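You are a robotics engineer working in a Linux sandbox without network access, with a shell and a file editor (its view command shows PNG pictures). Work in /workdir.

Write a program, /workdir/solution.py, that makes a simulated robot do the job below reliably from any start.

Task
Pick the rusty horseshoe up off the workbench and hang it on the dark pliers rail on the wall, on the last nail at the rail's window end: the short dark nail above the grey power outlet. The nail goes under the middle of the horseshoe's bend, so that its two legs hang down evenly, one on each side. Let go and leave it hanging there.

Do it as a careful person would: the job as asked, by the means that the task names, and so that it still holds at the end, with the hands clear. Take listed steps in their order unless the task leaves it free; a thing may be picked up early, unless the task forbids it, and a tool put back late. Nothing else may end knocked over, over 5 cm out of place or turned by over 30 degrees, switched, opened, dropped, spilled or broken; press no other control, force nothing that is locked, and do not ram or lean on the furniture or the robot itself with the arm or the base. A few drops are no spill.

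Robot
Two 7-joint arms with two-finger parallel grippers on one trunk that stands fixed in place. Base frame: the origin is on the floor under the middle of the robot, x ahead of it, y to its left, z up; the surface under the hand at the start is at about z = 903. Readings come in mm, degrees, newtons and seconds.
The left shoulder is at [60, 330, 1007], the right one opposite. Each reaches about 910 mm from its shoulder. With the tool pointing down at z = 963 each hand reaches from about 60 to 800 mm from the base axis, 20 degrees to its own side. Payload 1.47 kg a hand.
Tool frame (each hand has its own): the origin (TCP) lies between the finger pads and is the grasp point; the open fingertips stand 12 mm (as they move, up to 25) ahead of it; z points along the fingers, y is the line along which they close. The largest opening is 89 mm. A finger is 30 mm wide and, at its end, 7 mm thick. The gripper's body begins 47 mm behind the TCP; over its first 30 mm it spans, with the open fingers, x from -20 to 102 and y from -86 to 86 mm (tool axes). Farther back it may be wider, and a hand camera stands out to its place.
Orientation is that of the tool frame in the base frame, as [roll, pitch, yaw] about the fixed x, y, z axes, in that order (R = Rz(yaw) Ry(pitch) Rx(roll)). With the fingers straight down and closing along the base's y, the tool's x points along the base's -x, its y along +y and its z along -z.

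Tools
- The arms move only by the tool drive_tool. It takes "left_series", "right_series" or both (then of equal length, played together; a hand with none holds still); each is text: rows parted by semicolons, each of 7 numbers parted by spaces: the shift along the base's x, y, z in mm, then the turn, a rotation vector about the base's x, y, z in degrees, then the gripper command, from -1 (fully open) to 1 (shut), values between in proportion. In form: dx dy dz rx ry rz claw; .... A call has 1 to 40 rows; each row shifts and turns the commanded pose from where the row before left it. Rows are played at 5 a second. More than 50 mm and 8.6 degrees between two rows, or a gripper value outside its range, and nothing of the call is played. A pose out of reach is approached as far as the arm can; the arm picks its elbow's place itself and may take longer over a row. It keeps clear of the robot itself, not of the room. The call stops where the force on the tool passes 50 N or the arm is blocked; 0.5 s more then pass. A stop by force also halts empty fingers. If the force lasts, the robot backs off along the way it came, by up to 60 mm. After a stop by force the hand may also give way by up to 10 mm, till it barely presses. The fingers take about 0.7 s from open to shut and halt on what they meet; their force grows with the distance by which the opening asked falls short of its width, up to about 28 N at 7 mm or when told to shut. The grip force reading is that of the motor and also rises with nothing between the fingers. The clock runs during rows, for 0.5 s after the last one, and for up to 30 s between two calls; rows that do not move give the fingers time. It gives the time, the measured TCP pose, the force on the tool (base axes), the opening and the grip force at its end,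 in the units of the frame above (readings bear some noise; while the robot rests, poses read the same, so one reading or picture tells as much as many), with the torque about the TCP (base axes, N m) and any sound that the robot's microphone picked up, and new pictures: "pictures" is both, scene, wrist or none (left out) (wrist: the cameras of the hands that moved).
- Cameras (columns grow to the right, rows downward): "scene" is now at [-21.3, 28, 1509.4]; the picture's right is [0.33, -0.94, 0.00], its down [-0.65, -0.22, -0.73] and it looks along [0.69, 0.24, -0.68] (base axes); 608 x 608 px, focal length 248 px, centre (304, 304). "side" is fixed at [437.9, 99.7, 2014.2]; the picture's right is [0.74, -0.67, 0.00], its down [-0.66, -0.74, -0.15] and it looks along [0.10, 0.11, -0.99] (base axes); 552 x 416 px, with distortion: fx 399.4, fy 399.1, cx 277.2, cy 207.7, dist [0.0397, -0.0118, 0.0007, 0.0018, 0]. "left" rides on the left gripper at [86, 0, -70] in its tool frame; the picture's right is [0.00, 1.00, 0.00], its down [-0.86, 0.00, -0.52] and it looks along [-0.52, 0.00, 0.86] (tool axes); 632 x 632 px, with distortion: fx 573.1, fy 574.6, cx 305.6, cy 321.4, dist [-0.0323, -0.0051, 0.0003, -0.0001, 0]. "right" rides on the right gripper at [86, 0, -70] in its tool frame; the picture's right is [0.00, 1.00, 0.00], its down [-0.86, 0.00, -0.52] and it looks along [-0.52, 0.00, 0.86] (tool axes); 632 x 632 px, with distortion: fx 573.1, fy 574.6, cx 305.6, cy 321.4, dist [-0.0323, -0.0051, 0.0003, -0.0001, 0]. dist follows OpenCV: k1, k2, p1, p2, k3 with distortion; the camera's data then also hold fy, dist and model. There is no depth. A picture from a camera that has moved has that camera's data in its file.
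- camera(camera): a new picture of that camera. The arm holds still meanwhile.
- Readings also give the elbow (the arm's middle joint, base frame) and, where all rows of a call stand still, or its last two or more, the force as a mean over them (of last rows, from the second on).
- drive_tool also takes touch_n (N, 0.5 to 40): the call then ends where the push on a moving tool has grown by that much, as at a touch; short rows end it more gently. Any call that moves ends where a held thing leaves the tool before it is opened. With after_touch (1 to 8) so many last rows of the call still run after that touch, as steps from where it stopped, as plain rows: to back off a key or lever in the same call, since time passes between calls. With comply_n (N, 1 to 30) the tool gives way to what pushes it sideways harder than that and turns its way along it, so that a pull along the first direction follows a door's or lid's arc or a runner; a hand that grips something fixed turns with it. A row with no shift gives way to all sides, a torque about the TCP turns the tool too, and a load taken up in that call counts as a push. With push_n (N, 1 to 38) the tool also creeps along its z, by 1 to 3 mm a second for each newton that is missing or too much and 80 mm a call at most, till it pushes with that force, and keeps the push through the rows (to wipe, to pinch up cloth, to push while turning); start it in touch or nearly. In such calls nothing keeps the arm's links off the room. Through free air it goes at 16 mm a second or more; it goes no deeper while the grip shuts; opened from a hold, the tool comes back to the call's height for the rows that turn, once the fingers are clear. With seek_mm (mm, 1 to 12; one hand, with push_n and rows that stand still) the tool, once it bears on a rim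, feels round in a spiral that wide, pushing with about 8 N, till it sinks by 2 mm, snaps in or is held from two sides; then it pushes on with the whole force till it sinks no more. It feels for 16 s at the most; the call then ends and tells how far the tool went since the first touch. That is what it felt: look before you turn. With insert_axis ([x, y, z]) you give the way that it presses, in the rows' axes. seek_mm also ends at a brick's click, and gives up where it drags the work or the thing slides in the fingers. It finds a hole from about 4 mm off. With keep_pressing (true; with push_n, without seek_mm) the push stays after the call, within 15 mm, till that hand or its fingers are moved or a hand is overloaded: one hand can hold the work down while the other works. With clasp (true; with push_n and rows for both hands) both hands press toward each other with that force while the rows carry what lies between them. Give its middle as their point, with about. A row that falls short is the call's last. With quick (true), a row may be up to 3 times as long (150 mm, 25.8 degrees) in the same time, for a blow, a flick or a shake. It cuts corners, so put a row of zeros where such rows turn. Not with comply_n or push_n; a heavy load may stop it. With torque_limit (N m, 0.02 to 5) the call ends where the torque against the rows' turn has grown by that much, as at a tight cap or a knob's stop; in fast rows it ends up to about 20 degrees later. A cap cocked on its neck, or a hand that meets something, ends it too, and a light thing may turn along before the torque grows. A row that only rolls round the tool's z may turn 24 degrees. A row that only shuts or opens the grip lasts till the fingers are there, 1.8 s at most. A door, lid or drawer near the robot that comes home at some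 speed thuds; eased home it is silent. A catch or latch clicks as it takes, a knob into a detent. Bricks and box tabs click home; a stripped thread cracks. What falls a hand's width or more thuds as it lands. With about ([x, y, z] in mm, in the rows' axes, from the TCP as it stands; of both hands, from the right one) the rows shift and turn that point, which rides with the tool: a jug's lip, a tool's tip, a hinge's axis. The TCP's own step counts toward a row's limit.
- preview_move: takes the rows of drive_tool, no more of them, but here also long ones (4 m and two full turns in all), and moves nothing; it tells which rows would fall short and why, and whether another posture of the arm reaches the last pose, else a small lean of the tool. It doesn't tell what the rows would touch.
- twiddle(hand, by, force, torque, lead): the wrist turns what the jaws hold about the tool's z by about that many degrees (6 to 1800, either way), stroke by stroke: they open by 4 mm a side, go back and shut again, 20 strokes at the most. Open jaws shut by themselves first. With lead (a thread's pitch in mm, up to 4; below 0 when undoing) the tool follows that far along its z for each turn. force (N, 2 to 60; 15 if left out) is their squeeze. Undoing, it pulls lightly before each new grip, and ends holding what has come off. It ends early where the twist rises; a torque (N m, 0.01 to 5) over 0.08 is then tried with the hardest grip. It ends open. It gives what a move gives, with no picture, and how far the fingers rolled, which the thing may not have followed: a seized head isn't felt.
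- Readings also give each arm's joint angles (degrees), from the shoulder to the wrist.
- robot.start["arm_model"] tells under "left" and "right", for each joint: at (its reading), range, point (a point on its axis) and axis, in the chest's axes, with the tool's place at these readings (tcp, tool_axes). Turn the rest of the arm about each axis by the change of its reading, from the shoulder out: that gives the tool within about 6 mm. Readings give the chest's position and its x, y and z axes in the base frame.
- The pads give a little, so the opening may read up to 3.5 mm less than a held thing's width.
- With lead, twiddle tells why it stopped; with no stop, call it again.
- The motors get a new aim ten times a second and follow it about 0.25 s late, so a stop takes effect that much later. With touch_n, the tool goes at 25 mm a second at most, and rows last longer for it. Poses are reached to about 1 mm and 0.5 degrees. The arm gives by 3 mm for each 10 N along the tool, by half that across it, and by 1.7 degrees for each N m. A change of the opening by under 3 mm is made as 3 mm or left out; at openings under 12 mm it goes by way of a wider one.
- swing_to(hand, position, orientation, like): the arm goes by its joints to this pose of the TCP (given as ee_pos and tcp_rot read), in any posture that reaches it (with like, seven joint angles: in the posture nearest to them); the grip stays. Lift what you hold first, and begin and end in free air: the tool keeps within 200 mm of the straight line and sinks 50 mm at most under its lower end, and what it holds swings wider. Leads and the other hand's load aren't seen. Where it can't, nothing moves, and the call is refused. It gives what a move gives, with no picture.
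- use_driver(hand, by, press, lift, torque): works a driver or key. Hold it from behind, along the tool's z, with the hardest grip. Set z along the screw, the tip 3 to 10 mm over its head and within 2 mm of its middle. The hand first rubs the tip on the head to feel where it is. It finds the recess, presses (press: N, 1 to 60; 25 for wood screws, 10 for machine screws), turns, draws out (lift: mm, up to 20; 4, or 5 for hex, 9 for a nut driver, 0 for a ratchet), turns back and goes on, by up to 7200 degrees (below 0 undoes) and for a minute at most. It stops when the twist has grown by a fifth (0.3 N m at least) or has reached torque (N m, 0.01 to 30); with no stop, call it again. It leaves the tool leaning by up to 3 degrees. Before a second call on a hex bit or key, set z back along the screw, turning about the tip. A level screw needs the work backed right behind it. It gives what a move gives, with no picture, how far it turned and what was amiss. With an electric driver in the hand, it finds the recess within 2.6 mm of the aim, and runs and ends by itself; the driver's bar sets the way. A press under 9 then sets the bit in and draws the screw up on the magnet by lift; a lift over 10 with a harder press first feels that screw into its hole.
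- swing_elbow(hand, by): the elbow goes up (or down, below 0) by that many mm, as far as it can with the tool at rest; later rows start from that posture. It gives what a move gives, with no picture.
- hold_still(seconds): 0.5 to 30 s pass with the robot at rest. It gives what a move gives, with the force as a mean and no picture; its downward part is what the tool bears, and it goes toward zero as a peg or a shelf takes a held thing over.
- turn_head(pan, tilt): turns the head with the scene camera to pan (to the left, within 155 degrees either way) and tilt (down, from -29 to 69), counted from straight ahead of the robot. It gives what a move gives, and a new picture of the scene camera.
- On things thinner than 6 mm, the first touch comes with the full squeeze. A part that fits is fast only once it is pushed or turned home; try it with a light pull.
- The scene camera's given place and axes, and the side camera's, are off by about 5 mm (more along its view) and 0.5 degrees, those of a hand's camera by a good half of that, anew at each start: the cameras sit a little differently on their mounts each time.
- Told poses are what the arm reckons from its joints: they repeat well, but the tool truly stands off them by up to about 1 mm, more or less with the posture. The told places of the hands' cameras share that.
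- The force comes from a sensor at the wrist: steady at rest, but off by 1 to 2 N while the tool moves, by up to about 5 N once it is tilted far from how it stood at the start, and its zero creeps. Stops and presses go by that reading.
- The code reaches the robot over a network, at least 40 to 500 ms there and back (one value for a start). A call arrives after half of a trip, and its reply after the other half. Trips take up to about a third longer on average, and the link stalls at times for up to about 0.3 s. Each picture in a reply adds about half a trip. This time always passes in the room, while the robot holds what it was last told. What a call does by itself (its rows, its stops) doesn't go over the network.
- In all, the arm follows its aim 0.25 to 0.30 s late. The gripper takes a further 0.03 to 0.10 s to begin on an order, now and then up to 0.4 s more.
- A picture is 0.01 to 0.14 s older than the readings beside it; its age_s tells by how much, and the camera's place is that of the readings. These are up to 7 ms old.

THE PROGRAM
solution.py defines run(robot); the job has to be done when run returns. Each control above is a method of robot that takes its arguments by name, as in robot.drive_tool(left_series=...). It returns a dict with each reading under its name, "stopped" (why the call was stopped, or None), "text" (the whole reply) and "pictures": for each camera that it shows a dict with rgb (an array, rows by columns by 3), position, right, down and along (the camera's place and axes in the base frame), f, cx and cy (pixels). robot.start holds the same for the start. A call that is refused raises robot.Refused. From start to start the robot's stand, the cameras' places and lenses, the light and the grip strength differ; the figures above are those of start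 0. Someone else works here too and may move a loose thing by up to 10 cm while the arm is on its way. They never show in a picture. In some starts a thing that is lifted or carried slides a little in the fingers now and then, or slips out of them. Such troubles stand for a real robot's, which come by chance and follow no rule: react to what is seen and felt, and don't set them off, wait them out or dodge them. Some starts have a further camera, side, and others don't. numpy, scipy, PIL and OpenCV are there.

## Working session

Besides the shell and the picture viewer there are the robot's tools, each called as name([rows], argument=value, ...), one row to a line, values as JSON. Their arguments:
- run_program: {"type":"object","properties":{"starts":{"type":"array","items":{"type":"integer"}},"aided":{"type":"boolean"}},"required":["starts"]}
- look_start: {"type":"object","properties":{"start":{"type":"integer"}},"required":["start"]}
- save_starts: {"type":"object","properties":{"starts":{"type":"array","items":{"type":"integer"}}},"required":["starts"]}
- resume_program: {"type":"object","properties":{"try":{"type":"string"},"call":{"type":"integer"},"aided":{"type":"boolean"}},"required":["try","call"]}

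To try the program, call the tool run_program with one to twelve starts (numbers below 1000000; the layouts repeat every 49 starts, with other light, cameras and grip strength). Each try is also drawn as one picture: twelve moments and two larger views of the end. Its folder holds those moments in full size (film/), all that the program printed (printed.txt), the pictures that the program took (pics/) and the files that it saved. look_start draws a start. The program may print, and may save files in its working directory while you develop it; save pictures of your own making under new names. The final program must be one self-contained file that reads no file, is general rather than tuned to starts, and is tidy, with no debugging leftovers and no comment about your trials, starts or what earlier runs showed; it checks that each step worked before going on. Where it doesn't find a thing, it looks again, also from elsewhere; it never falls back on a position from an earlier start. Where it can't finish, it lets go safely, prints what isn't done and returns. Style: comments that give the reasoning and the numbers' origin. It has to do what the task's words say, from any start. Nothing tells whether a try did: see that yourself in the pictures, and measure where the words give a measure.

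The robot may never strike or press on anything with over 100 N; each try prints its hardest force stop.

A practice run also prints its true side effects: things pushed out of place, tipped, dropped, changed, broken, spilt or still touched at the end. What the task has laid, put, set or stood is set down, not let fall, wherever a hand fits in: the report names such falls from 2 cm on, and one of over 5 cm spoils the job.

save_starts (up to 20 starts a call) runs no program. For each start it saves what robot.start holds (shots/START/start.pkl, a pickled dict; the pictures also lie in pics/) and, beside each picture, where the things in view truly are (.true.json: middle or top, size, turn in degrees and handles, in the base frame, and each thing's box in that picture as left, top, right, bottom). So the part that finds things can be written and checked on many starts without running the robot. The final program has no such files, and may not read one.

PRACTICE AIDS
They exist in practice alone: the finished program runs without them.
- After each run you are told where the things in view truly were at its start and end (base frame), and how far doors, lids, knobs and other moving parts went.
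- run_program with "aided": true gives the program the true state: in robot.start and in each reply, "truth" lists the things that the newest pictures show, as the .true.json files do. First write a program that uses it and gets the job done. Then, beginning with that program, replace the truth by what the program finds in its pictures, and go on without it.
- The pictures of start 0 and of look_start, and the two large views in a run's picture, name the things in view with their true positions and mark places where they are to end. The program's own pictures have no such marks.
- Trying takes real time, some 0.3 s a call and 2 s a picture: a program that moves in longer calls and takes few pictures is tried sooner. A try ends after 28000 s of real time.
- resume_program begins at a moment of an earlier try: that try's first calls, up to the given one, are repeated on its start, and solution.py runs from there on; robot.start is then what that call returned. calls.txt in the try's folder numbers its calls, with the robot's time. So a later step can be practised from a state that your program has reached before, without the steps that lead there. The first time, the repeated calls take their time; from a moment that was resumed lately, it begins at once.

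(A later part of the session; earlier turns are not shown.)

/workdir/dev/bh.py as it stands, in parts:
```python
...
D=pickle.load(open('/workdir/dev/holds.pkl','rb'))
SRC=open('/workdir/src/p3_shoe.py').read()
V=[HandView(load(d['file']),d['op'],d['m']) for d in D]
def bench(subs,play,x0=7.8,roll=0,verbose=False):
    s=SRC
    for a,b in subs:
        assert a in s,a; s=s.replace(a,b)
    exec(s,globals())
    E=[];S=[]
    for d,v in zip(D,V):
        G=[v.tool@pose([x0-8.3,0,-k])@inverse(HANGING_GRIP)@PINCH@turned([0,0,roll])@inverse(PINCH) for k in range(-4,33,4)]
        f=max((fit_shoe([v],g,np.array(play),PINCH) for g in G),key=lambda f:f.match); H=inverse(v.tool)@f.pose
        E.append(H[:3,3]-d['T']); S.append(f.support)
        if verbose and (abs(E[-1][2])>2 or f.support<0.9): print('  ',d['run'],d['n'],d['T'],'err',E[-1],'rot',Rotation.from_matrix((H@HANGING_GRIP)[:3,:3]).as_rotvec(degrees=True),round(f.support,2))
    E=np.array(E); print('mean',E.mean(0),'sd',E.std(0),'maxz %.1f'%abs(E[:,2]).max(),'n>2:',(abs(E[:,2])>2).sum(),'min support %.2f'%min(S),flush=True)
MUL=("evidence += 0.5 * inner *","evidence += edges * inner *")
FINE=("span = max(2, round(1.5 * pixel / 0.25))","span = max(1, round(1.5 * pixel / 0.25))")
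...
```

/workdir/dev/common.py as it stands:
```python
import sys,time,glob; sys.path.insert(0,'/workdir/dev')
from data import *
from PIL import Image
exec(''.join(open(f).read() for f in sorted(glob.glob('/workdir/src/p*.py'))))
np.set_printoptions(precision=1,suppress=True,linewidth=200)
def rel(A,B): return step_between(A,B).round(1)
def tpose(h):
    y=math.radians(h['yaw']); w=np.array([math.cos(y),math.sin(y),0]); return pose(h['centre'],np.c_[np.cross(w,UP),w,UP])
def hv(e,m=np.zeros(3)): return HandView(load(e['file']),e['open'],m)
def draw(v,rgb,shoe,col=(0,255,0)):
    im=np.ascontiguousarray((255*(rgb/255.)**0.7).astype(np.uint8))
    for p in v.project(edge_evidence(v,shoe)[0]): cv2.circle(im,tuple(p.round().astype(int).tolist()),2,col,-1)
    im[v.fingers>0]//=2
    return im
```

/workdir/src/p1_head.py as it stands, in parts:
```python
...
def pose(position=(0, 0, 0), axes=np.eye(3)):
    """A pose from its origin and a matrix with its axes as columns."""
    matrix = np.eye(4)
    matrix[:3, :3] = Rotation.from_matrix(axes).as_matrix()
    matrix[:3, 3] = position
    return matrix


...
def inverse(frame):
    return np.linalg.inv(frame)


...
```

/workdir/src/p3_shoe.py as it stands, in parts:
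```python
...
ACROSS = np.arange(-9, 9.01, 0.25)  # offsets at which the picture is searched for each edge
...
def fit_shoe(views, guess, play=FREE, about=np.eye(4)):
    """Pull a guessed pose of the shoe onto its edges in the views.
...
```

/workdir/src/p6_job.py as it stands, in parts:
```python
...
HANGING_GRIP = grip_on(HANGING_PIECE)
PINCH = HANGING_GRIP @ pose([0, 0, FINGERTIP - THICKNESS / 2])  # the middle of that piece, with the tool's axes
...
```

View /workdir/dev/m.png

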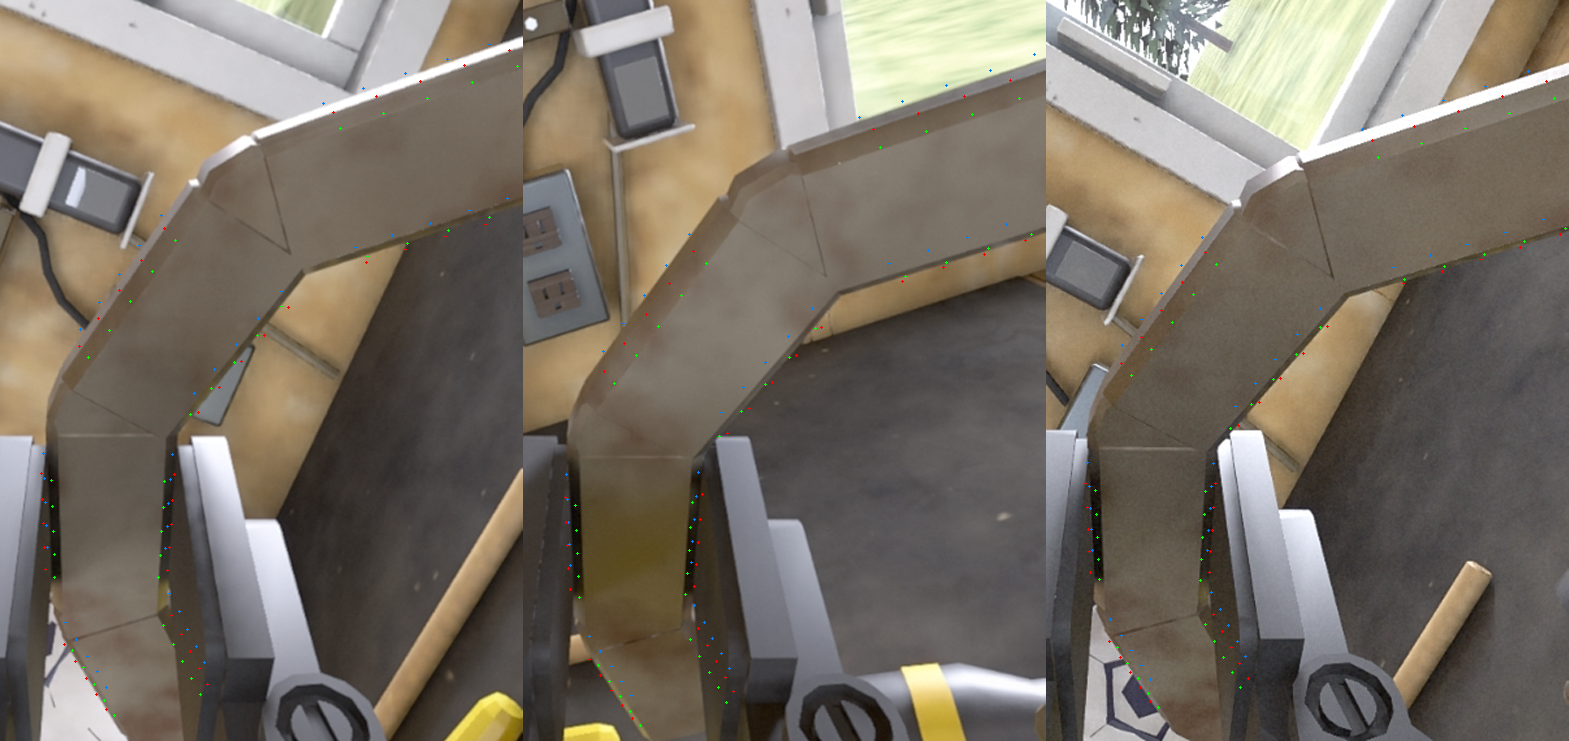

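```bash
cd /workdir; cat > /tmp/b2.py <<'E'
exec(open('/workdir/dev/bh.py').read())
idx=[i for i,d in enumerate(D) if d['low']][-9:]+[i for i,d in enumerate(D) if not d['low']][-5:]
dz=np.arange(-7,7.1,1)
for name,subs in [('base',[]),('mul fine',[MUL,FINE])]:
    s=SRC
    for a,b in subs: s=s.replace(a,b)
    exec(s,globals()); print(name)
    for i in idx:
        d,v=D[i],V[i]
        M=np.array([fit_shoe([v],v.tool@pose([d['T'][0]+1-8.3-0.45*k,0,d['T'][2]+k-21.5])@inverse(HANGING_GRIP),np.array([3,.4,.02,.3,.5,1.5]),PINCH).match for k in dz])
        print(d['run'][4:],d['n'],' '.join('%3d'%x for x in 100*M/M.max()),'peak',dz[M.argmax()])
E
python3 /tmp/b2.py 2>&1
```

```text
base
start2 63  68  62  70  80  91  96  97  96  98 100  98  84  77  70  75 peak 2.0
start13 34  79  83  77  81  81  83  91 100  99  95  91  76  72  78  78 peak 0.0
start14 34  67  65  67  81  69  78  93  95 100  97  91  80  73  71  68 peak 1.0
start15 35  75  80  78  87  86  87  92  97  99 100  95  84  73  77  77 peak 2.0
start16 34  84  78  89  99 100  90  83  84  83  72  69  68  58  65  61 peak -3.0
start3 35  79  91  80  81  88  93 100  88  76  76  71  67  62  60  57 peak -1.0
start3 98  81  78  78  84  90  92  96 100  98  90  82  69  54  59  63 peak 0.0
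start3 174  68  70  73  80  86  97 100  99  98  90  76  67  63  63  59 peak -1.0
start5 34  74  68  76  68  76  81  94 100  97  93  87  73  67  70  58 peak 0.0
start16 39  55  82  81  84  84  94 100  95  93  91  87  82  77  72  61 peak -1.0
start3 176  88  81  86  90  94  97 100  98  96  90  84  84  77  75  70 peak -1.0
start3 179  84  77  74  85  80  92  99 100  99  97  91  80  74  72  59 peak 0.0
start5 36  59  66  73  81  88  95 100  99  92  90  83  78  73  75  73 peak -1.0
start5 39  56  55  64  68  76  87  91  97 100  97  94  87  86  75  71 peak 1.0
mul fine
start2 63  49  36  52  54  69  81  87  89  96 100  83  66  59  53  52 peak 2.0
start13 34  61  64  68  61  60  66  63  79 100  97  73  57  60  59  61 peak 1.0
start14 34  31  36  40  50  47  51  52  81 100  92  77  62  51  51  59 peak 1.0
start15 35  47  52  54  61  61  62  70  75  88 100  88  67  55  51  64 peak 2.0
start16 34  60  70  68  94 100  90  84  95  87  88  81  70  59  74  71 peak -3.0
start3 35  67  77  72  78  66  83 100  83  68  73  63  53  61  57  58 peak -1.0
start3 98  69  66  60  70  80  76  90 100  98  90  77  50  47  46  55 peak 0.0
start3 174  42  50  45  47  63  80  93 100  91  83  65  55  49  40  47 peak 0.0
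start5 34  32  32  32  46  49  63  70  94 100  93  77  53  59  59  52 peak 1.0
start16 39  61  63  56  61  61  78  91 100  98  90  82  68  61  49  55 peak 0.0
start3 176  57  62  75  78  83  86  92  98 100  92  82  69  70  74  71 peak 1.0
start3 179  62  63  46  58  65  69  82 100  95  88  70  61  54  51  40 peak 0.0
start5 36  41  45  55  56  69  82  87  94 100  90  75  73  62  68  70 peak 1.0
start5 39  30  29  37  42  55  71  87  96 100  93  87  76  77  64  60 peak 1.0
```

```bash
cd /workdir; sed -i 's/def bench(subs,play,x0=7.8,roll=0,verbose=False):/def bench(subs,play,x0=7.8,roll=0,verbose=False,depths=range(-4,33,4),near=99):/; s/for k in range(-4,33,4)\]/for k in depths if abs(21.5-k-d["T"][2])<near]/' dev/bh.py
cat >> dev/bh.py <<'E'
SUM=("evidence[:, ACROSS == 0].mean()","evidence[:, ACROSS == 0].sum()")
E
cat > /tmp/b1.py <<'E'
exec(open('/workdir/dev/bh.py').read())
k=int(sys.argv[1])
subs=[[MUL,FINE,SUM],[MUL,FINE]][k]
for play in ([3,.4,.3,.5,1,1.5],[2,.4,1,1,1.5,1.5],[2,.4,2,2,2,1]):
    print(k,play,end=' '); bench(subs,play,depths=np.arange(-6,33,1.5),near=9,verbose=(k==0))
E
python3 /tmp/b1.py 0 > /tmp/o0 & python3 /tmp/b1.py 1 > /tmp/o1; wait; cat /tmp/o0 /tmp/o1
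```

```text
0 [3, 0.4, 0.3, 0.5, 1, 1.5]    018_start5 46 [ 7.8 55.4 20.6] err [-0.3  0.1  2.6] rot [ 0.2 -1.3  0.5] 1.0
   018_start5 48 [ 8.1 55.6 20.4] err [-0.8 -0.2  2.8] rot [ 0.1 -0.9  0.7] 1.0
   019_start2 37 [ 9.7 56.3 21.1] err [-0.9 -0.8  2. ] rot [ 0.1 -0.3  0.9] 0.96
   019_start8 85 [ 5.6 56.3 25.5] err [ 2.5 -0.7  2.2] rot [ 0.3 -0.1 -1. ] 0.8
   019_start8 115 [ 6.  57.  21.2] err [ 1.3 -1.5  2. ] rot [ 0.2 -1.4  0.3] 1.0
   027_start14 36 [ 7.5 53.9 20.5] err [-0.7  1.6  2.6] rot [ 0.  -0.8  0.9] 0.96
   027_start14 39 [ 7.9 54.3 21.1] err [-0.6  1.   2.1] rot [ 0.2 -0.4  0.7] 0.96
   027_start15 35 [ 7.6 55.4 20.7] err [0.  0.2 2.5] rot [ 0.2 -1.   0.3] 1.0
   027_start15 37 [ 7.9 55.4 20.8] err [-0.4  0.1  2.3] rot [ 0.1 -0.6  0.6] 0.96
   027_start16 36 [ 5.2 54.5 20.7] err [ 2.7  0.9 -0.4] rot [ 0.2 -0.8  0.3] 0.87
mean [0.4 0.1 1. ] sd [1.1 0.8 1. ] maxz 2.8 n>2: 9 min support 0.80
0 [2, 0.4, 1, 1, 1.5, 1.5]    018_start5 46 [ 7.8 55.4 20.6] err [ 0.2 -0.   2.2] rot [ 0.5 -0.5  0.4] 1.0
   018_start5 48 [ 8.1 55.6 20.4] err [-0.4 -0.1  2.4] rot [ 0.2 -0.7  0.8] 1.0
   018_start5 50 [ 8.  56.  20.5] err [-0.3 -0.6  2.2] rot [ 0.  -0.7  0.7] 1.0
   019_start2 35 [ 9.6 56.5 21.5] err [-1.9 -0.8  2.6] rot [-0.  -1.   1.2] 1.0
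   019_start2 37 [ 9.7 56.3 21.1] err [-1.9 -0.8  3.3] rot [ 0.1 -1.3  0.9] 1.0
   021_start7 59 [ 7.2 55.2  4.6] err [-1.6  0.5  2.3] rot [-0.5 -1.2  1. ] 1.0
   020_start2 63 [ 8.4 56.7 21.6] err [-1.9 -0.9  2.1] rot [ 0.  -1.4  0.8] 1.0
   027_start14 36 [ 7.5 53.9 20.5] err [-0.3  1.5  2. ] rot [ 0.  -0.5  0.7] 0.96
   027_start14 39 [ 7.9 54.3 21.1] err [-1.4  1.1  3.1] rot [ 0.3 -1.   1. ] 0.96
   027_start16 36 [ 5.2 54.5 20.7] err [2.  0.9 0.5] rot [ 0.4 -1.2  0.4] 0.87
mean [0.2 0.1 1.2] sd [1.1 0.8 0.8] maxz 3.3 n>2: 9 min support 0.87
0 [2, 0.4, 2, 2, 2, 1]    018_start5 46 [ 7.8 55.4 20.6] err [-0.4  0.1  2.8] rot [ 0.4 -1.5  0.4] 1.0
   018_start5 48 [ 8.1 55.6 20.4] err [-0.5 -0.1  2.5] rot [ 0.3 -0.8  0.7] 1.0
   019_start0 77 [ 7.7 55.1 21.7] err [0.1 0.4 2.6] rot [ 1.4 -0.6  0.3] 1.0
   019_start2 37 [ 9.7 56.3 21.1] err [-1.4 -0.7  2.5] rot [ 0.  -0.9  0.8] 0.96
   019_start7 37 [ 8.3 55.  21.5] err [-0.6  0.2  2.6] rot [2.  0.3 0.4] 0.96
   027_start13 34 [ 6.  55.4 16.8] err [0.9 0.2 2.1] rot [0.5 0.1 0.6] 1.0
   027_start14 34 [ 6.3 54.6 21.1] err [1.  0.7 2.2] rot [ 0.9 -0.1  0.8] 1.0
   027_start14 36 [ 7.5 53.9 20.5] err [-0.6  1.6  2.1] rot [-0.3 -1.   0.7] 0.96
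   027_start14 39 [ 7.9 54.3 21.1] err [-0.8  1.   2.7] rot [ 0.9 -0.4  0.8] 0.96
   027_start15 35 [ 7.6 55.4 20.7] err [ 0.5 -0.   2.1] rot [ 0.5 -0.2  0.2] 1.0
   027_start15 37 [ 7.9 55.4 20.8] err [-0.5  0.1  2.7] rot [ 0.5 -0.6  0.6] 1.0
mean [0.3 0.1 1.4] sd [1.  0.8 0.8] maxz 2.8 n>2: 11 min support 0.91
1 [3, 0.4, 0.3, 0.5, 1, 1.5] mean [0.3 0.1 1.1] sd [1.1 0.8 1. ] maxz 2.8 n>2: 11 min support 0.80
1 [2, 0.4, 1, 1, 1.5, 1.5] mean [0.3 0.1 1.2] sd [1.  0.8 0.7] maxz 2.4 n>2: 8 min support 0.87
1 [2, 0.4, 2, 2, 2, 1] mean [0.3 0.1 1.4] sd [1.1 0.8 0.7] maxz 3.0 n>2: 10 min support 0.91
```

```bash
cd /workdir && ls && ls dev src && wc -l src/*.py && cat src/p1_head.py src/p2_nail.py
```

```text
dev
pics
runs
shots
solution.py
src
start0
dev:
__pycache__
aided1.py
base.py
bh.py
cam.py
common.py
data.py
deep.py
endure.py
hold.py
holds.pkl
kin.py
log.py
m.png
m0.png
m1.png
m2.png
mk.py
mont.py
prev.py
quiet.py
res.py
showlog.py
src_v1
src_v2
sw.py
t1.py
tab.py
tc.py
tc2.py
tc3.py
tc4.py
tc5.py
tf.py
th.py
th2.py
tl.py
tm.py
tn.py
tn2.py
tn3.py
trace.py
ts.py
tst.py
z.png

src:
p1_head.py
p2_nail.py
p3_shoe.py
p4_room.py
p5_hand.py
p6_job.py
  230 src/p1_head.py
   95 src/p2_nail.py
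  127 src/p3_shoe.py
   27 src/p4_room.py
  150 src/p5_hand.py
  409 src/p6_job.py
 1038 total
"""Hang the rusty horseshoe on the last nail at the window end of the pliers rail.

The left hand does the job, guided by its own camera:
  1. It finds the rail by its row of bolts, the end with the outlet under it, and the nail there.
  2. It finds the shoe by its outline, pinches the left leg and tips the shoe upright.
  3. In front of the nail it measures how the shoe now sits in the fingers, passes the bend over
     the nail's head, lowers it till the nail bears it, lets go and checks how it hangs.
A shoe that is moved, slips out, slides too far or hangs askew is looked for and taken again.

Units are mm, degrees and newtons. A pose is a 4 x 4 matrix in the base frame, unless its name
says otherwise.
"""
import contextlib
import itertools
import math
from collections import namedtuple

import cv2
import numpy as np
from scipy import ndimage, spatial
from scipy.spatial.transform import Rotation

UP = np.array([0.0, 0.0, 1.0])
BENCH_Z = 903.0  # as given for the robot's stand; the fingertips find the true height by touch
SHOULDER = np.array([60.0, 330.0, 1007.0])  # of the left arm, as given

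# The gripper, in its tool frame, from the robot's description.
FULL_OPENING = 88.8
CAMERA_AT = np.array([86.0, 0.0, -70.0])
CAMERA_AXES = np.array([[0.0, 1.0, 0.0], [-0.856, 0.0, -0.517], [-0.517, 0.0, 0.856]])
# The two edges of an open pad that its camera sees best, as their ends on the pad's face.
PAD_EDGES = np.array([[[-11.0, 0, 11.0], [10.0, 0, 11.0]], [[-15.0, 0, 7.0], [-15.0, 0, -10.0]]])
FINGERTIP = 25.5  # how far the tips stand ahead of the TCP when the fingers are nearly shut

# The shoe, measured in close-up pictures. Its own frame has x across, y toward the bend and z
# out of the face that the hand comes from. The band is eight straight pieces with chamfered edges.
HALF_BAND = np.array([[0.0, 55.0], [37.5, 39.0], [55.6, 7.8], [53.9, -32.0], [41.2, -59.5]])
BAND = np.c_[np.r_[HALF_BAND[:0:-1] * [-1, 1], HALF_BAND], np.zeros(9)]  # middle line, leg to leg
BAND_WIDTH, THICKNESS, CHAMFER = 20.0, 8.0, 1.6
SHOE_RADIUS = 70.0
SEAT = np.array([0.0, 42.0, 0.0])  # axis of a 4 mm shank that lies in the bend's inner corner

# The nail, measured likewise.
HEAD_RADIUS = 4.0


class Setback(Exception):
    """A step didn't work, but the job can go on after a new look."""


class OutOfReach(Setback):
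    """The arm fell short of a pose without meeting anything."""


class GiveUp(Exception):
    """The job can't be finished."""


# ---------------------------------------------------------------------------------------------
# Geometry

def unit(vectors):
    vectors = np.asarray(vectors, float)
    return vectors / np.linalg.norm(vectors, axis=-1, keepdims=True)


def pose(position=(0, 0, 0), axes=np.eye(3)):
    """A pose from its origin and a matrix with its axes as columns."""
    matrix = np.eye(4)
    matrix[:3, :3] = Rotation.from_matrix(axes).as_matrix()
    matrix[:3, 3] = position
    return matrix


def turned(rotation_vector):
    return pose(axes=Rotation.from_rotvec(rotation_vector, degrees=True).as_matrix())


def apply(frame, points):
    return np.asarray(points, float) @ frame[:3, :3].T + frame[:3, 3]


def inverse(frame):
    return np.linalg.inv(frame)


def step_between(start, end):
    """The shift and the rotation vector, in base axes, that lead from one pose to another."""
    turn = Rotation.from_matrix(end[:3, :3] @ start[:3, :3].T).as_rotvec(degrees=True)
    return np.r_[end[:3, 3] - start[:3, 3], turn]


def stepped(start, step):
    return pose(start[:3, 3] + step[:3], turned(step[3:])[:3, :3] @ start[:3, :3])


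def apart(first, second):
    """How far two poses are apart: (mm, degrees)."""
    step = step_between(first, second)
    return np.linalg.norm(step[:3]), np.linalg.norm(step[3:])


def aimed_camera(eye, target, picture_down):
    """The tool pose that puts the hand's camera at `eye`, looking at `target`."""
    along = unit(np.subtract(target, eye))
    right = unit(np.cross(picture_down, along))
    axes = np.c_[right, np.cross(along, right), along] @ CAMERA_AXES
    return pose(eye, axes) @ pose(-CAMERA_AT)


def plane_grid(frame, xs, ys, z=0.0):
    """Points of a plane in `frame`, as a picture with a column for each x and a row for each y."""
    x, y = np.meshgrid(xs, ys)
    return apply(frame, np.dstack([x, y, np.full(x.shape, z)]))


# ---------------------------------------------------------------------------------------------
# Pictures

class View:
    """A picture with its camera. Colours are logarithms, so contrasts don't depend on the light."""

    def __init__(self, picture):
        self.eye = np.array(picture["position"], float)
        self.axes = np.array([picture["right"], picture["down"], picture["along"]], float)
        self.focal = np.array([picture["f"], picture.get("fy", picture["f"])], float)
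        self.centre = np.array([picture["cx"], picture["cy"]], float)
        self.distortion = np.array(picture.get("dist", [0] * 5), float)
        rgb = cv2.GaussianBlur(np.asarray(picture["rgb"], np.float32), (0, 0), 0.8)
        self.colour = np.log(rgb + 12.0)  # the offset keeps the grain of dark parts down

    def project(self, points):
        local = (points - self.eye) @ self.axes.T
        # Points behind the camera or far off its axis must not fold back into the picture.
        x, y = np.moveaxis(local[..., :2] / np.maximum(local[..., 2:], 1e-3), -1, 0).clip(-1.6, 1.6)
        k1, k2, p1, p2, k3 = self.distortion
        r2 = x * x + y * y
        radial = 1 + r2 * (k1 + r2 * (k2 + r2 * k3))
        bent = np.stack([x * radial + 2 * p1 * x * y + p2 * (r2 + 2 * x * x),
                         y * radial + 2 * p2 * x * y + p1 * (r2 + 2 * y * y)], -1)
        return bent * self.focal + self.centre

    def rays(self, pixels):
        ideal = ((np.asarray(pixels, float) - self.centre) / self.focal).reshape(-1, 1, 2)
        ideal = cv2.undistortPoints(ideal, np.eye(3), self.distortion).reshape(-1, 2)
        return unit(np.c_[ideal, np.ones(len(ideal))] @ self.axes)

    def sample(self, points):
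        """Colours seen at a two-dimensional array of points; NaN where the picture doesn't tell."""
        pixels = self.project(points).astype(np.float32)
        return cv2.remap(self.colour, pixels, None, cv2.INTER_LINEAR, borderValue=(np.nan,) * 3)


class HandView(View):
    """A picture of a hand's camera, put right by the error of its mount (tool axes)."""

    def __init__(self, picture, opening, mount_error):
        super().__init__(picture)
        self.tool = pose(self.eye, self.axes.T @ CAMERA_AXES) @ pose(-CAMERA_AT)
        self.eye += self.tool[:3, :3] @ mount_error
        tip = fingertip(opening)
        self.fingers = np.zeros(self.colour.shape[:2], np.uint8)
        # Each finger is a thin end on a thick knuckle; 1 mm is added all round.
        for side, (thick, end) in itertools.product((-1, 1), ((9, tip + 1), (30, tip - 22))):
            across = side * (opening / 2 + np.array([-1, thick]))
            corners = apply(self.tool, list(itertools.product((-16, 16), across, (-35, end))))
            cv2.fillConvexPoly(self.fingers, cv2.convexHull(self.project(corners).astype(np.int32)), 1)

    def sample(self, points):
        """As for any view, but what lies behind the hand's own fingers is unknown."""
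        colour = super().sample(points)
        covered = cv2.remap(self.fingers, self.project(points).astype(np.float32), None, cv2.INTER_NEAREST)
        colour[(covered > 0) & (apply(inverse(self.tool), points)[..., 0] < 16)] = np.nan
        return colour


def fingertip(opening):
    """How far the tips stand ahead of the TCP: the fingers swing on links, so they draw back as they open."""
    return FINGERTIP - (FINGERTIP - 12.0) * (opening / FULL_OPENING) ** 3


def find_mount_error(pictures):
    """How far the hand's camera stands off its given place, in tool axes.

    Each wide open pad shows two inner edges, along its end and along its far side. They stay put
    while the background changes from picture to picture, and their places on the tool are known.
    """
    error = np.zeros(3)
    offsets = np.arange(-14, 14, 0.1)
    for reach in (9.0, 1.2):  # first over all that a mount may be off, then finely
        views = [HandView(picture, FULL_OPENING, error) for picture in pictures]
        trials = np.mgrid[(slice(-reach, reach, 61j),) * 3].reshape(3, -1).T
        score = 0
        for side, (start, end) in itertools.product((-1, 1), PAD_EDGES):
            edge = np.linspace(start, end, 12) + [0, side * FULL_OPENING / 2, 0]
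            across = unit(np.cross(edge[-1] - edge[0], edge[0] - CAMERA_AT - error))
            lines = edge[:, None] + offsets[:, None] * across
            colour = np.array([View.sample(view, apply(view.tool, lines)) for view in views])
            change = np.linalg.norm(ndimage.gaussian_filter1d(colour, 3, axis=2, order=1), axis=3)
            strength = np.nan_to_num(change / (change + 0.03)).mean((0, 1))
            score += np.interp(-trials @ across, offsets, strength)
        error = error + trials[score.argmax()]
    return error


def brightness(colour):
    return colour.mean(-1)


def warmth(colour):
    """Red against blue: high for wood, rust and the rail, near zero for anything grey."""
    return colour[..., 0] - colour[..., 2]


def peaks(score, threshold, spacing):
    """Indices of the local maxima over a threshold, the highest first."""
    found = np.argwhere((score == ndimage.maximum_filter(score, spacing)) & (score > threshold))
    return found[np.argsort(-score[tuple(found.T)])]


def ring(count):
    angles = np.arange(count) * 2 * np.pi / count
    return np.c_[np.cos(angles), np.sin(angles)]


def shifted(image, columns, rows):
    """The picture whose each pixel shows what lies that far on from it."""
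    shift = np.float32([[1, 0, -columns], [0, 1, -rows]])
    return cv2.warpAffine(image, shift, image.shape[1::-1], borderMode=cv2.BORDER_REPLICATE)


# ---------------------------------------------------------------------------------------------
# Seeing the rail and the nail. A wall frame has x to the right, y up and z out of the wall.

def bright_spots(view):
    """Pixels of small bright spots with dark all round, as the bolts on the rail are."""
    grey = brightness(view.colour)
    # From 300 to 500 mm away an 8 mm bolt spans 9 to 15 px; a ring of 9 px radius is on the rail.
    circle = cv2.circle(np.zeros((19, 19), np.uint8), (9, 9), 9, 1)
    around = cv2.dilate(np.nan_to_num(grey, nan=9.0), circle)
    contrast = np.nan_to_num(cv2.GaussianBlur(grey, (0, 0), 1.5) - around).clip(0)
    contrast[around > np.nanmedian(grey)] = 0
    return np.reshape([np.add(ndimage.center_of_mass(contrast[row - 6:row + 7, column - 6:column + 7]),
                              [row - 6, column - 6])[::-1]
                       for row, column in peaks(contrast[9:-9, 9:-9], 0.15, 19) + 9], (-1, 2))


def find_bolts(views):
    """Bright spots that all the views see at one place in the room."""
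    spots = [bright_spots(view) for view in views]
    if not all(len(found) for found in spots):
        return np.empty((0, 3))
    rays = [view.rays(found) for view, found in zip(views, spots)]
    bolts = []
    for first, second in itertools.product(rays[0], rays[1]):
        (depth, _), miss = np.linalg.lstsq(np.c_[first, -second], views[1].eye - views[0].eye)[:2]
        point = views[0].eye + depth * first
        if 150 < depth < 900 and miss.sum() < 2.0 ** 2 and all(
                np.linalg.norm(found - view.project(point), axis=1).min() < 3
                for view, found in zip(views[2:], spots[2:])):
            bolts.append(point)
    return np.reshape(bolts, (-1, 3))


def rail_ends(bolts):
    """Wall frames at the two end bolts of the longest level row."""
    row = []
    for first, second in itertools.combinations(bolts, 2):
        way = (second - first) * [1, 1, 0]
        if np.linalg.norm(way) > 60:
            on_line = bolts[np.linalg.norm(np.cross(bolts - first, unit(way)), axis=1) < 5]
            row = max(row, on_line, key=len)
    if len(row) < 4:
        return []
    middle = row.mean(0)
    right = unit(np.linalg.svd(row - middle)[2][0] * [1, 1, 0])
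    right *= -np.sign(np.cross(right, UP) @ middle)  # the wall's z has to face the robot
    along = (row - middle) @ right
    return [pose(middle + right * end, np.c_[right, UP, np.cross(right, UP)]) for end in (along.max(), along.min())]


def outlet_under(views, wall):
    """The x in `wall` of a dark grey box on the wood under its origin, or None."""
    xs, ys = np.arange(-130, 131, 2.0), np.arange(-240, -59, 2.0)
    for view in views:
        colour = view.sample(plane_grid(wall, xs, ys, -20.0))  # its front: a little behind the rail's
        known = ~np.isnan(colour[..., 0])
        if known.mean() < 0.5:
            continue
        grey = ((warmth(colour) < 0.6 * np.percentile(warmth(colour)[known], 70))
                & (brightness(colour) < np.percentile(brightness(colour)[known], 70) - 0.3))
        # A 50 x 70 mm window fits the outlet, but neither a cable nor a handle of the pliers.
        filled = cv2.blur(grey.astype(np.float32), (25, 35), borderType=cv2.BORDER_CONSTANT)
        if filled.max() > 0.8:
            return xs[np.nonzero(filled > filled.max() - 0.05)[1]].mean()
    return None


def head_contrast(views, wall, xs, ys, z):
    """For each view, how much each place of a plane looks like a dark grey disc of a nail's size."""
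    spacing = xs[1] - xs[0]
    scores = []
    for view in views:
        colour = view.sample(plane_grid(wall, xs, ys, z))
        tone = warmth(colour) + 0.5 * brightness(colour)  # the head is greyer and darker than wood
        tone = cv2.GaussianBlur(tone, (0, 0), 0.4 / spacing)
        rim = [shifted(tone, *(way * (HEAD_RADIUS + 0.7))) - shifted(tone, *(way * (HEAD_RADIUS - 0.7)))
               for way in ring(16) / spacing]
        scores.append(np.nan_to_num(np.tanh(np.array(rim) / 0.6)).mean(0))
    return np.array(scores)


def find_nail_head(views, wall):
    """The head of the nail that stands out of the rail near the origin of `wall`, in that frame, or None."""
    def best_place(xs, ys, zs):
        score = np.array([head_contrast(views, wall, xs, ys, z) for z in zs])
        score = (score.mean(1) + score.min(1)) / 2  # only at its true depth do all views agree
        k, j, i = np.unravel_index(score.argmax(), score.shape)
        return np.array([xs[i], ys[j], zs[k]]), score.max()

    # Over the outlet's width and the rail's height; `wall` may be 12 mm off in depth.
    (x, y, z), _ = best_place(np.arange(-45, 45, 0.5), np.arange(-14, 14, 0.5), np.arange(6, 40, 1.0))
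    fine = np.arange(-7, 7, 0.2)
    head, score = best_place(x + fine, y + fine, z + np.arange(-1.5, 1.6, 0.25))
    return head if score > 0.2 else None
```

```bash
cd /workdir && cat src/p3_shoe.py src/p4_room.py
```

```text
# ---------------------------------------------------------------------------------------------
# Seeing the shoe

PIECE_MIDDLES = (BAND[1:] + BAND[:-1]) / 2
PIECE_WAYS = unit(np.diff(BAND, axis=0))
# Short stretches of the band's two sides, five to a piece: middle, direction, way out of the band.
EDGE_AT, EDGE_ALONG, EDGE_OUT = map(np.array, zip(*[
    (middle + offset * way, way, side * np.cross(way, UP))
    for middle, way in zip(PIECE_MIDDLES, PIECE_WAYS) for offset in (-10, -5, 0, 5, 10) for side in (1, -1)]))
# Corners of one side's cross-section as (out, up), from the front face round to the back face.
SECTION = np.array([[BAND_WIDTH / 2 - CHAMFER, THICKNESS / 2], [BAND_WIDTH / 2, THICKNESS / 2 - CHAMFER],
                    [BAND_WIDTH / 2, CHAMFER - THICKNESS / 2], [BAND_WIDTH / 2 - CHAMFER, -THICKNESS / 2]])
ACROSS = np.arange(-9, 9.01, 0.25)  # offsets at which the picture is searched for each edge

# How a shoe can move, in mm along and degrees about x, y and z.
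FREE = np.array([8, 8, 8, 5, 5, 8.0])
ON_BENCH = np.array([3, 3, 0.3, 0.5, 0.5, 4])  # pushed about, but not lifted
# In tool axes: the pads fix its place across them, and the bend rests on the inner finger's edge.
IN_FINGERS = np.array([1.5, 0.3, 6, 2, 1.5, 0.3])

# support: the share of the visible outline that is there; match: how sharply, to rank rival fits
Fit = namedtuple("Fit", "pose support match")


def edge_evidence(view, shoe):
    """Look across each visible stretch of the shoe's outline.

    Returns the stretches' places, the directions looked along, and for each offset in ACROSS how
    well the picture's edges match the outline and the chamfers' lines inside it.
    """
    at, along, out = apply(shoe, EDGE_AT), EDGE_ALONG @ shoe[:3, :3].T, EDGE_OUT @ shoe[:3, :3].T
    across = unit(np.cross(along, at - view.eye))
    across *= np.sign((across * out).sum(1, keepdims=True))
    corners = SECTION[:, :1] * out[:, None] + SECTION[:, 1:] * shoe[:3, 2]
    reach = (corners * across[:, None]).sum(2)
    outermost = reach.argmax(1)
    stretches = np.arange(len(at))
    at = at + corners[stretches, outermost]

    pixel = np.linalg.norm(at - view.eye, axis=1).min() / view.focal[0]  # in mm at the shoe
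    lines = at[:, None] + ACROSS[:, None] * across[:, None]
    # Averaging over some 20 pixels along the edge, but over 8 mm at most, takes out the grain.
    colour = np.mean([view.sample(lines + offset * along[:, None])
                      for offset in np.linspace(-1, 1, 5) * min(10 * pixel, 4)], axis=0)
    seen = ~np.isnan(colour[:, np.abs(ACROSS) <= 2.5]).any((1, 2))
    # An edge is the change of colour over about three pixels, and over 1 mm at least.
    span = max(2, round(1.5 * pixel / 0.25))
    change = np.zeros(colour.shape[:2])
    change[:, span:-span] = np.linalg.norm(colour[:, 2 * span:] - colour[:, :-2 * span], axis=2)
    edges = np.nan_to_num(change / (change + 0.4))  # a glint counts little more than a plain edge
    evidence = edges.copy()
    for corner in range(3):
        inward = np.round((reach[stretches, outermost] - reach[:, corner]) / 0.25).astype(int)
        inner = np.take_along_axis(edges, (np.arange(len(ACROSS)) - inward[:, None]).clip(0, len(ACROSS) - 1), 1)
        evidence += 0.5 * inner * (corner < outermost)[:, None]
    return at[seen], across[seen], evidence[seen], edges[seen]


def fit_shoe(views, guess, play=FREE, about=np.eye(4)):
    """Pull a guessed pose of the shoe onto its edges in the views.

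    `play` says how far it may have shifted along and turned about the axes of `about`, a pose in
    its own frame. That matters only where the views leave the pose open.
    """
    pivot = guess @ about
    to_radians = np.r_[1, 1, 1, np.radians([1, 1, 1])]
    to_pivot_axes = np.kron(np.eye(2), pivot[:3, :3].T)
    stiffness = to_pivot_axes.T @ np.diag((play * to_radians) ** -2.0) @ to_pivot_axes
    shoe, moved = guess, np.zeros(6)
    for window in (5.0, 4.0, 3.0, 2.0, 1.5, 1.0, 0.6, 0.6):
        at, across, evidence, edges = map(np.concatenate, zip(*[edge_evidence(view, shoe) for view in views]))
        if len(at) < 8:
            return Fit(guess, 0.0, 0.0)
        pull = evidence ** 3 * np.exp(-0.5 * (ACROSS / max(window, 1.0)) ** 2) + 1e-9
        near_best = pull * (np.abs(ACROSS - ACROSS[pull.argmax(1)][:, None]) <= 0.75)
        offsets = near_best @ ACROSS / near_best.sum(1)
        trust = edges.max(1) * near_best.sum(1) / pull.sum(1)
        lever = np.c_[across, np.cross(at - pivot[:3, 3] - moved[:3], across)]
        step = np.zeros(6)
        for _ in range(4):  # least squares that give less and less weight to stray edges
            weight = trust / (1 + ((offsets - lever @ step) / (0.5 * window)) ** 2) / (0.3 * window) ** 2
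            step = np.linalg.solve(lever.T * weight @ lever + stiffness,
                                   lever.T * weight @ offsets - stiffness @ moved)
        moved += step
        shoe = stepped(pivot, moved / to_radians) @ inverse(pivot) @ guess
    on_outline = edges[:, np.abs(ACROSS) <= 0.75].max(1)
    support = np.mean(on_outline > np.maximum(0.2, 1.3 * np.median(edges, axis=1)))
    return Fit(shoe, support, support * evidence[:, ACROSS == 0].mean())


def best_fit(views, guesses, play=FREE, about=np.eye(4)):
    """The best of the fits from several guesses, or None if the views don't bear it out."""
    best = max((fit_shoe(views, guess, play, about) for guess in guesses), key=lambda fit: fit.match, default=None)
    return best.pose if best and best.support >= 0.8 else None


def shoe_guesses(view, count=6):
    """The places where the view looks most like a shoe lying on the bench, the best first."""
    spacing, directions = 2.0, 36
    foot = view.eye + view.axes[2] * (BENCH_Z - view.eye[2]) / min(view.axes[2, 2], -0.5)
    top = pose([foot[0], foot[1], BENCH_Z + THICKNESS])
    offsets = np.arange(-340, 340, spacing / 2)
    colour = cv2.resize(view.sample(plane_grid(top, offsets, offsets)), None, fx=0.5, fy=0.5,
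                        interpolation=cv2.INTER_AREA)
    slope_x, slope_y = (np.nan_to_num(cv2.Sobel(colour, -1, *order) / 4) for order in ((1, 0), (0, 1)))
    brown = np.nan_to_num((warmth(colour) > 0.1) & (warmth(colour) < 0.9)).astype(np.float32)

    bars = []  # for each direction, how much each place looks like the middle of a piece of the band
    for c, s in ring(2 * directions)[:directions]:
        across = np.linalg.norm(c * slope_y - s * slope_x, axis=2)
        edge = (across - 1.5 * np.linalg.norm(c * slope_x + s * slope_y, axis=2)).clip(0)
        edge = cv2.dilate(edge / (edge + 0.2), np.ones((3, 3), np.uint8))
        half = np.array([-s, c]) * BAND_WIDTH / 2 / spacing
        bar = np.sqrt(shifted(edge, *half) * shifted(edge, *-half)) * (0.5 + 0.5 * brown)
        bars.append(np.mean([shifted(bar, c * k / spacing, s * k / spacing) for k in (-12, -6, 0, 6, 12)], axis=0))

    turns = [turned(UP * 180 * k / directions) for k in range(2 * directions)]
    score = np.zeros((len(turns),) + brown.shape, np.float32)
    for layer, turn in zip(score, turns):
        for middle, way in zip(apply(turn, PIECE_MIDDLES), apply(turn, PIECE_WAYS)):
            direction = round(math.atan2(way[1], way[0]) / math.pi * directions) % directions
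            layer += shifted(bars[direction], *middle[:2] / spacing) / len(PIECE_WAYS)
    places = offsets[::2] + spacing / 4
    return [top @ pose([places[i], places[j], -THICKNESS / 2]) @ turns[k]
            for k, j, i in peaks(score, 0.15, (5, 9, 9))[:count]]



# ---------------------------------------------------------------------------------------------
# Seeing what else is on the bench

def edge_points(first, second):
    """Points on the edges of whatever two views show. The camera is only shifted between them."""
    right = unit(second.eye - first.eye)
    down = unit(np.cross(first.axes[2], right))
    # Both are resampled at half their resolution, so that their rows run along the shift.
    focal, disparities = first.focal[0] / 2, 96
    rays = plane_grid(pose(axes=np.c_[right, down, np.cross(right, down)]),
                      np.arange(-200 - disparities, 200) / focal, np.arange(-200, 200) / focal, 1.0)
    colours = [view.sample(view.eye + rays) for view in (first, second)]
    matcher = cv2.StereoSGBM_create(0, disparities, 5, P1=400, P2=2400, disp12MaxDiff=1, uniquenessRatio=15,
                                    speckleWindowSize=150, speckleRange=1, mode=cv2.STEREO_SGBM_MODE_HH)
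    disparity = matcher.compute(*[(60 * np.nan_to_num(colour - 2)).astype(np.uint8) for colour in colours]) / 16

    edges = []  # plain surfaces match anywhere, and so do the borders of the pictures
    for colour in colours:
        slope = np.linalg.norm(ndimage.gaussian_filter(colour, (1, 1, 0), order=(0, 1, 0)), axis=2)
        edges.append(np.nan_to_num(slope) > 5 * np.nanmedian(slope))
    rows, columns = np.nonzero(edges[0] & (disparity > 1))
    disparity = disparity[rows, columns]
    depth = focal * np.linalg.norm(second.eye - first.eye) / disparity
    in_both = edges[1][rows, columns - disparity.round().astype(int)]
    return (first.eye + rays[rows, columns] * depth[:, None])[in_both]
```

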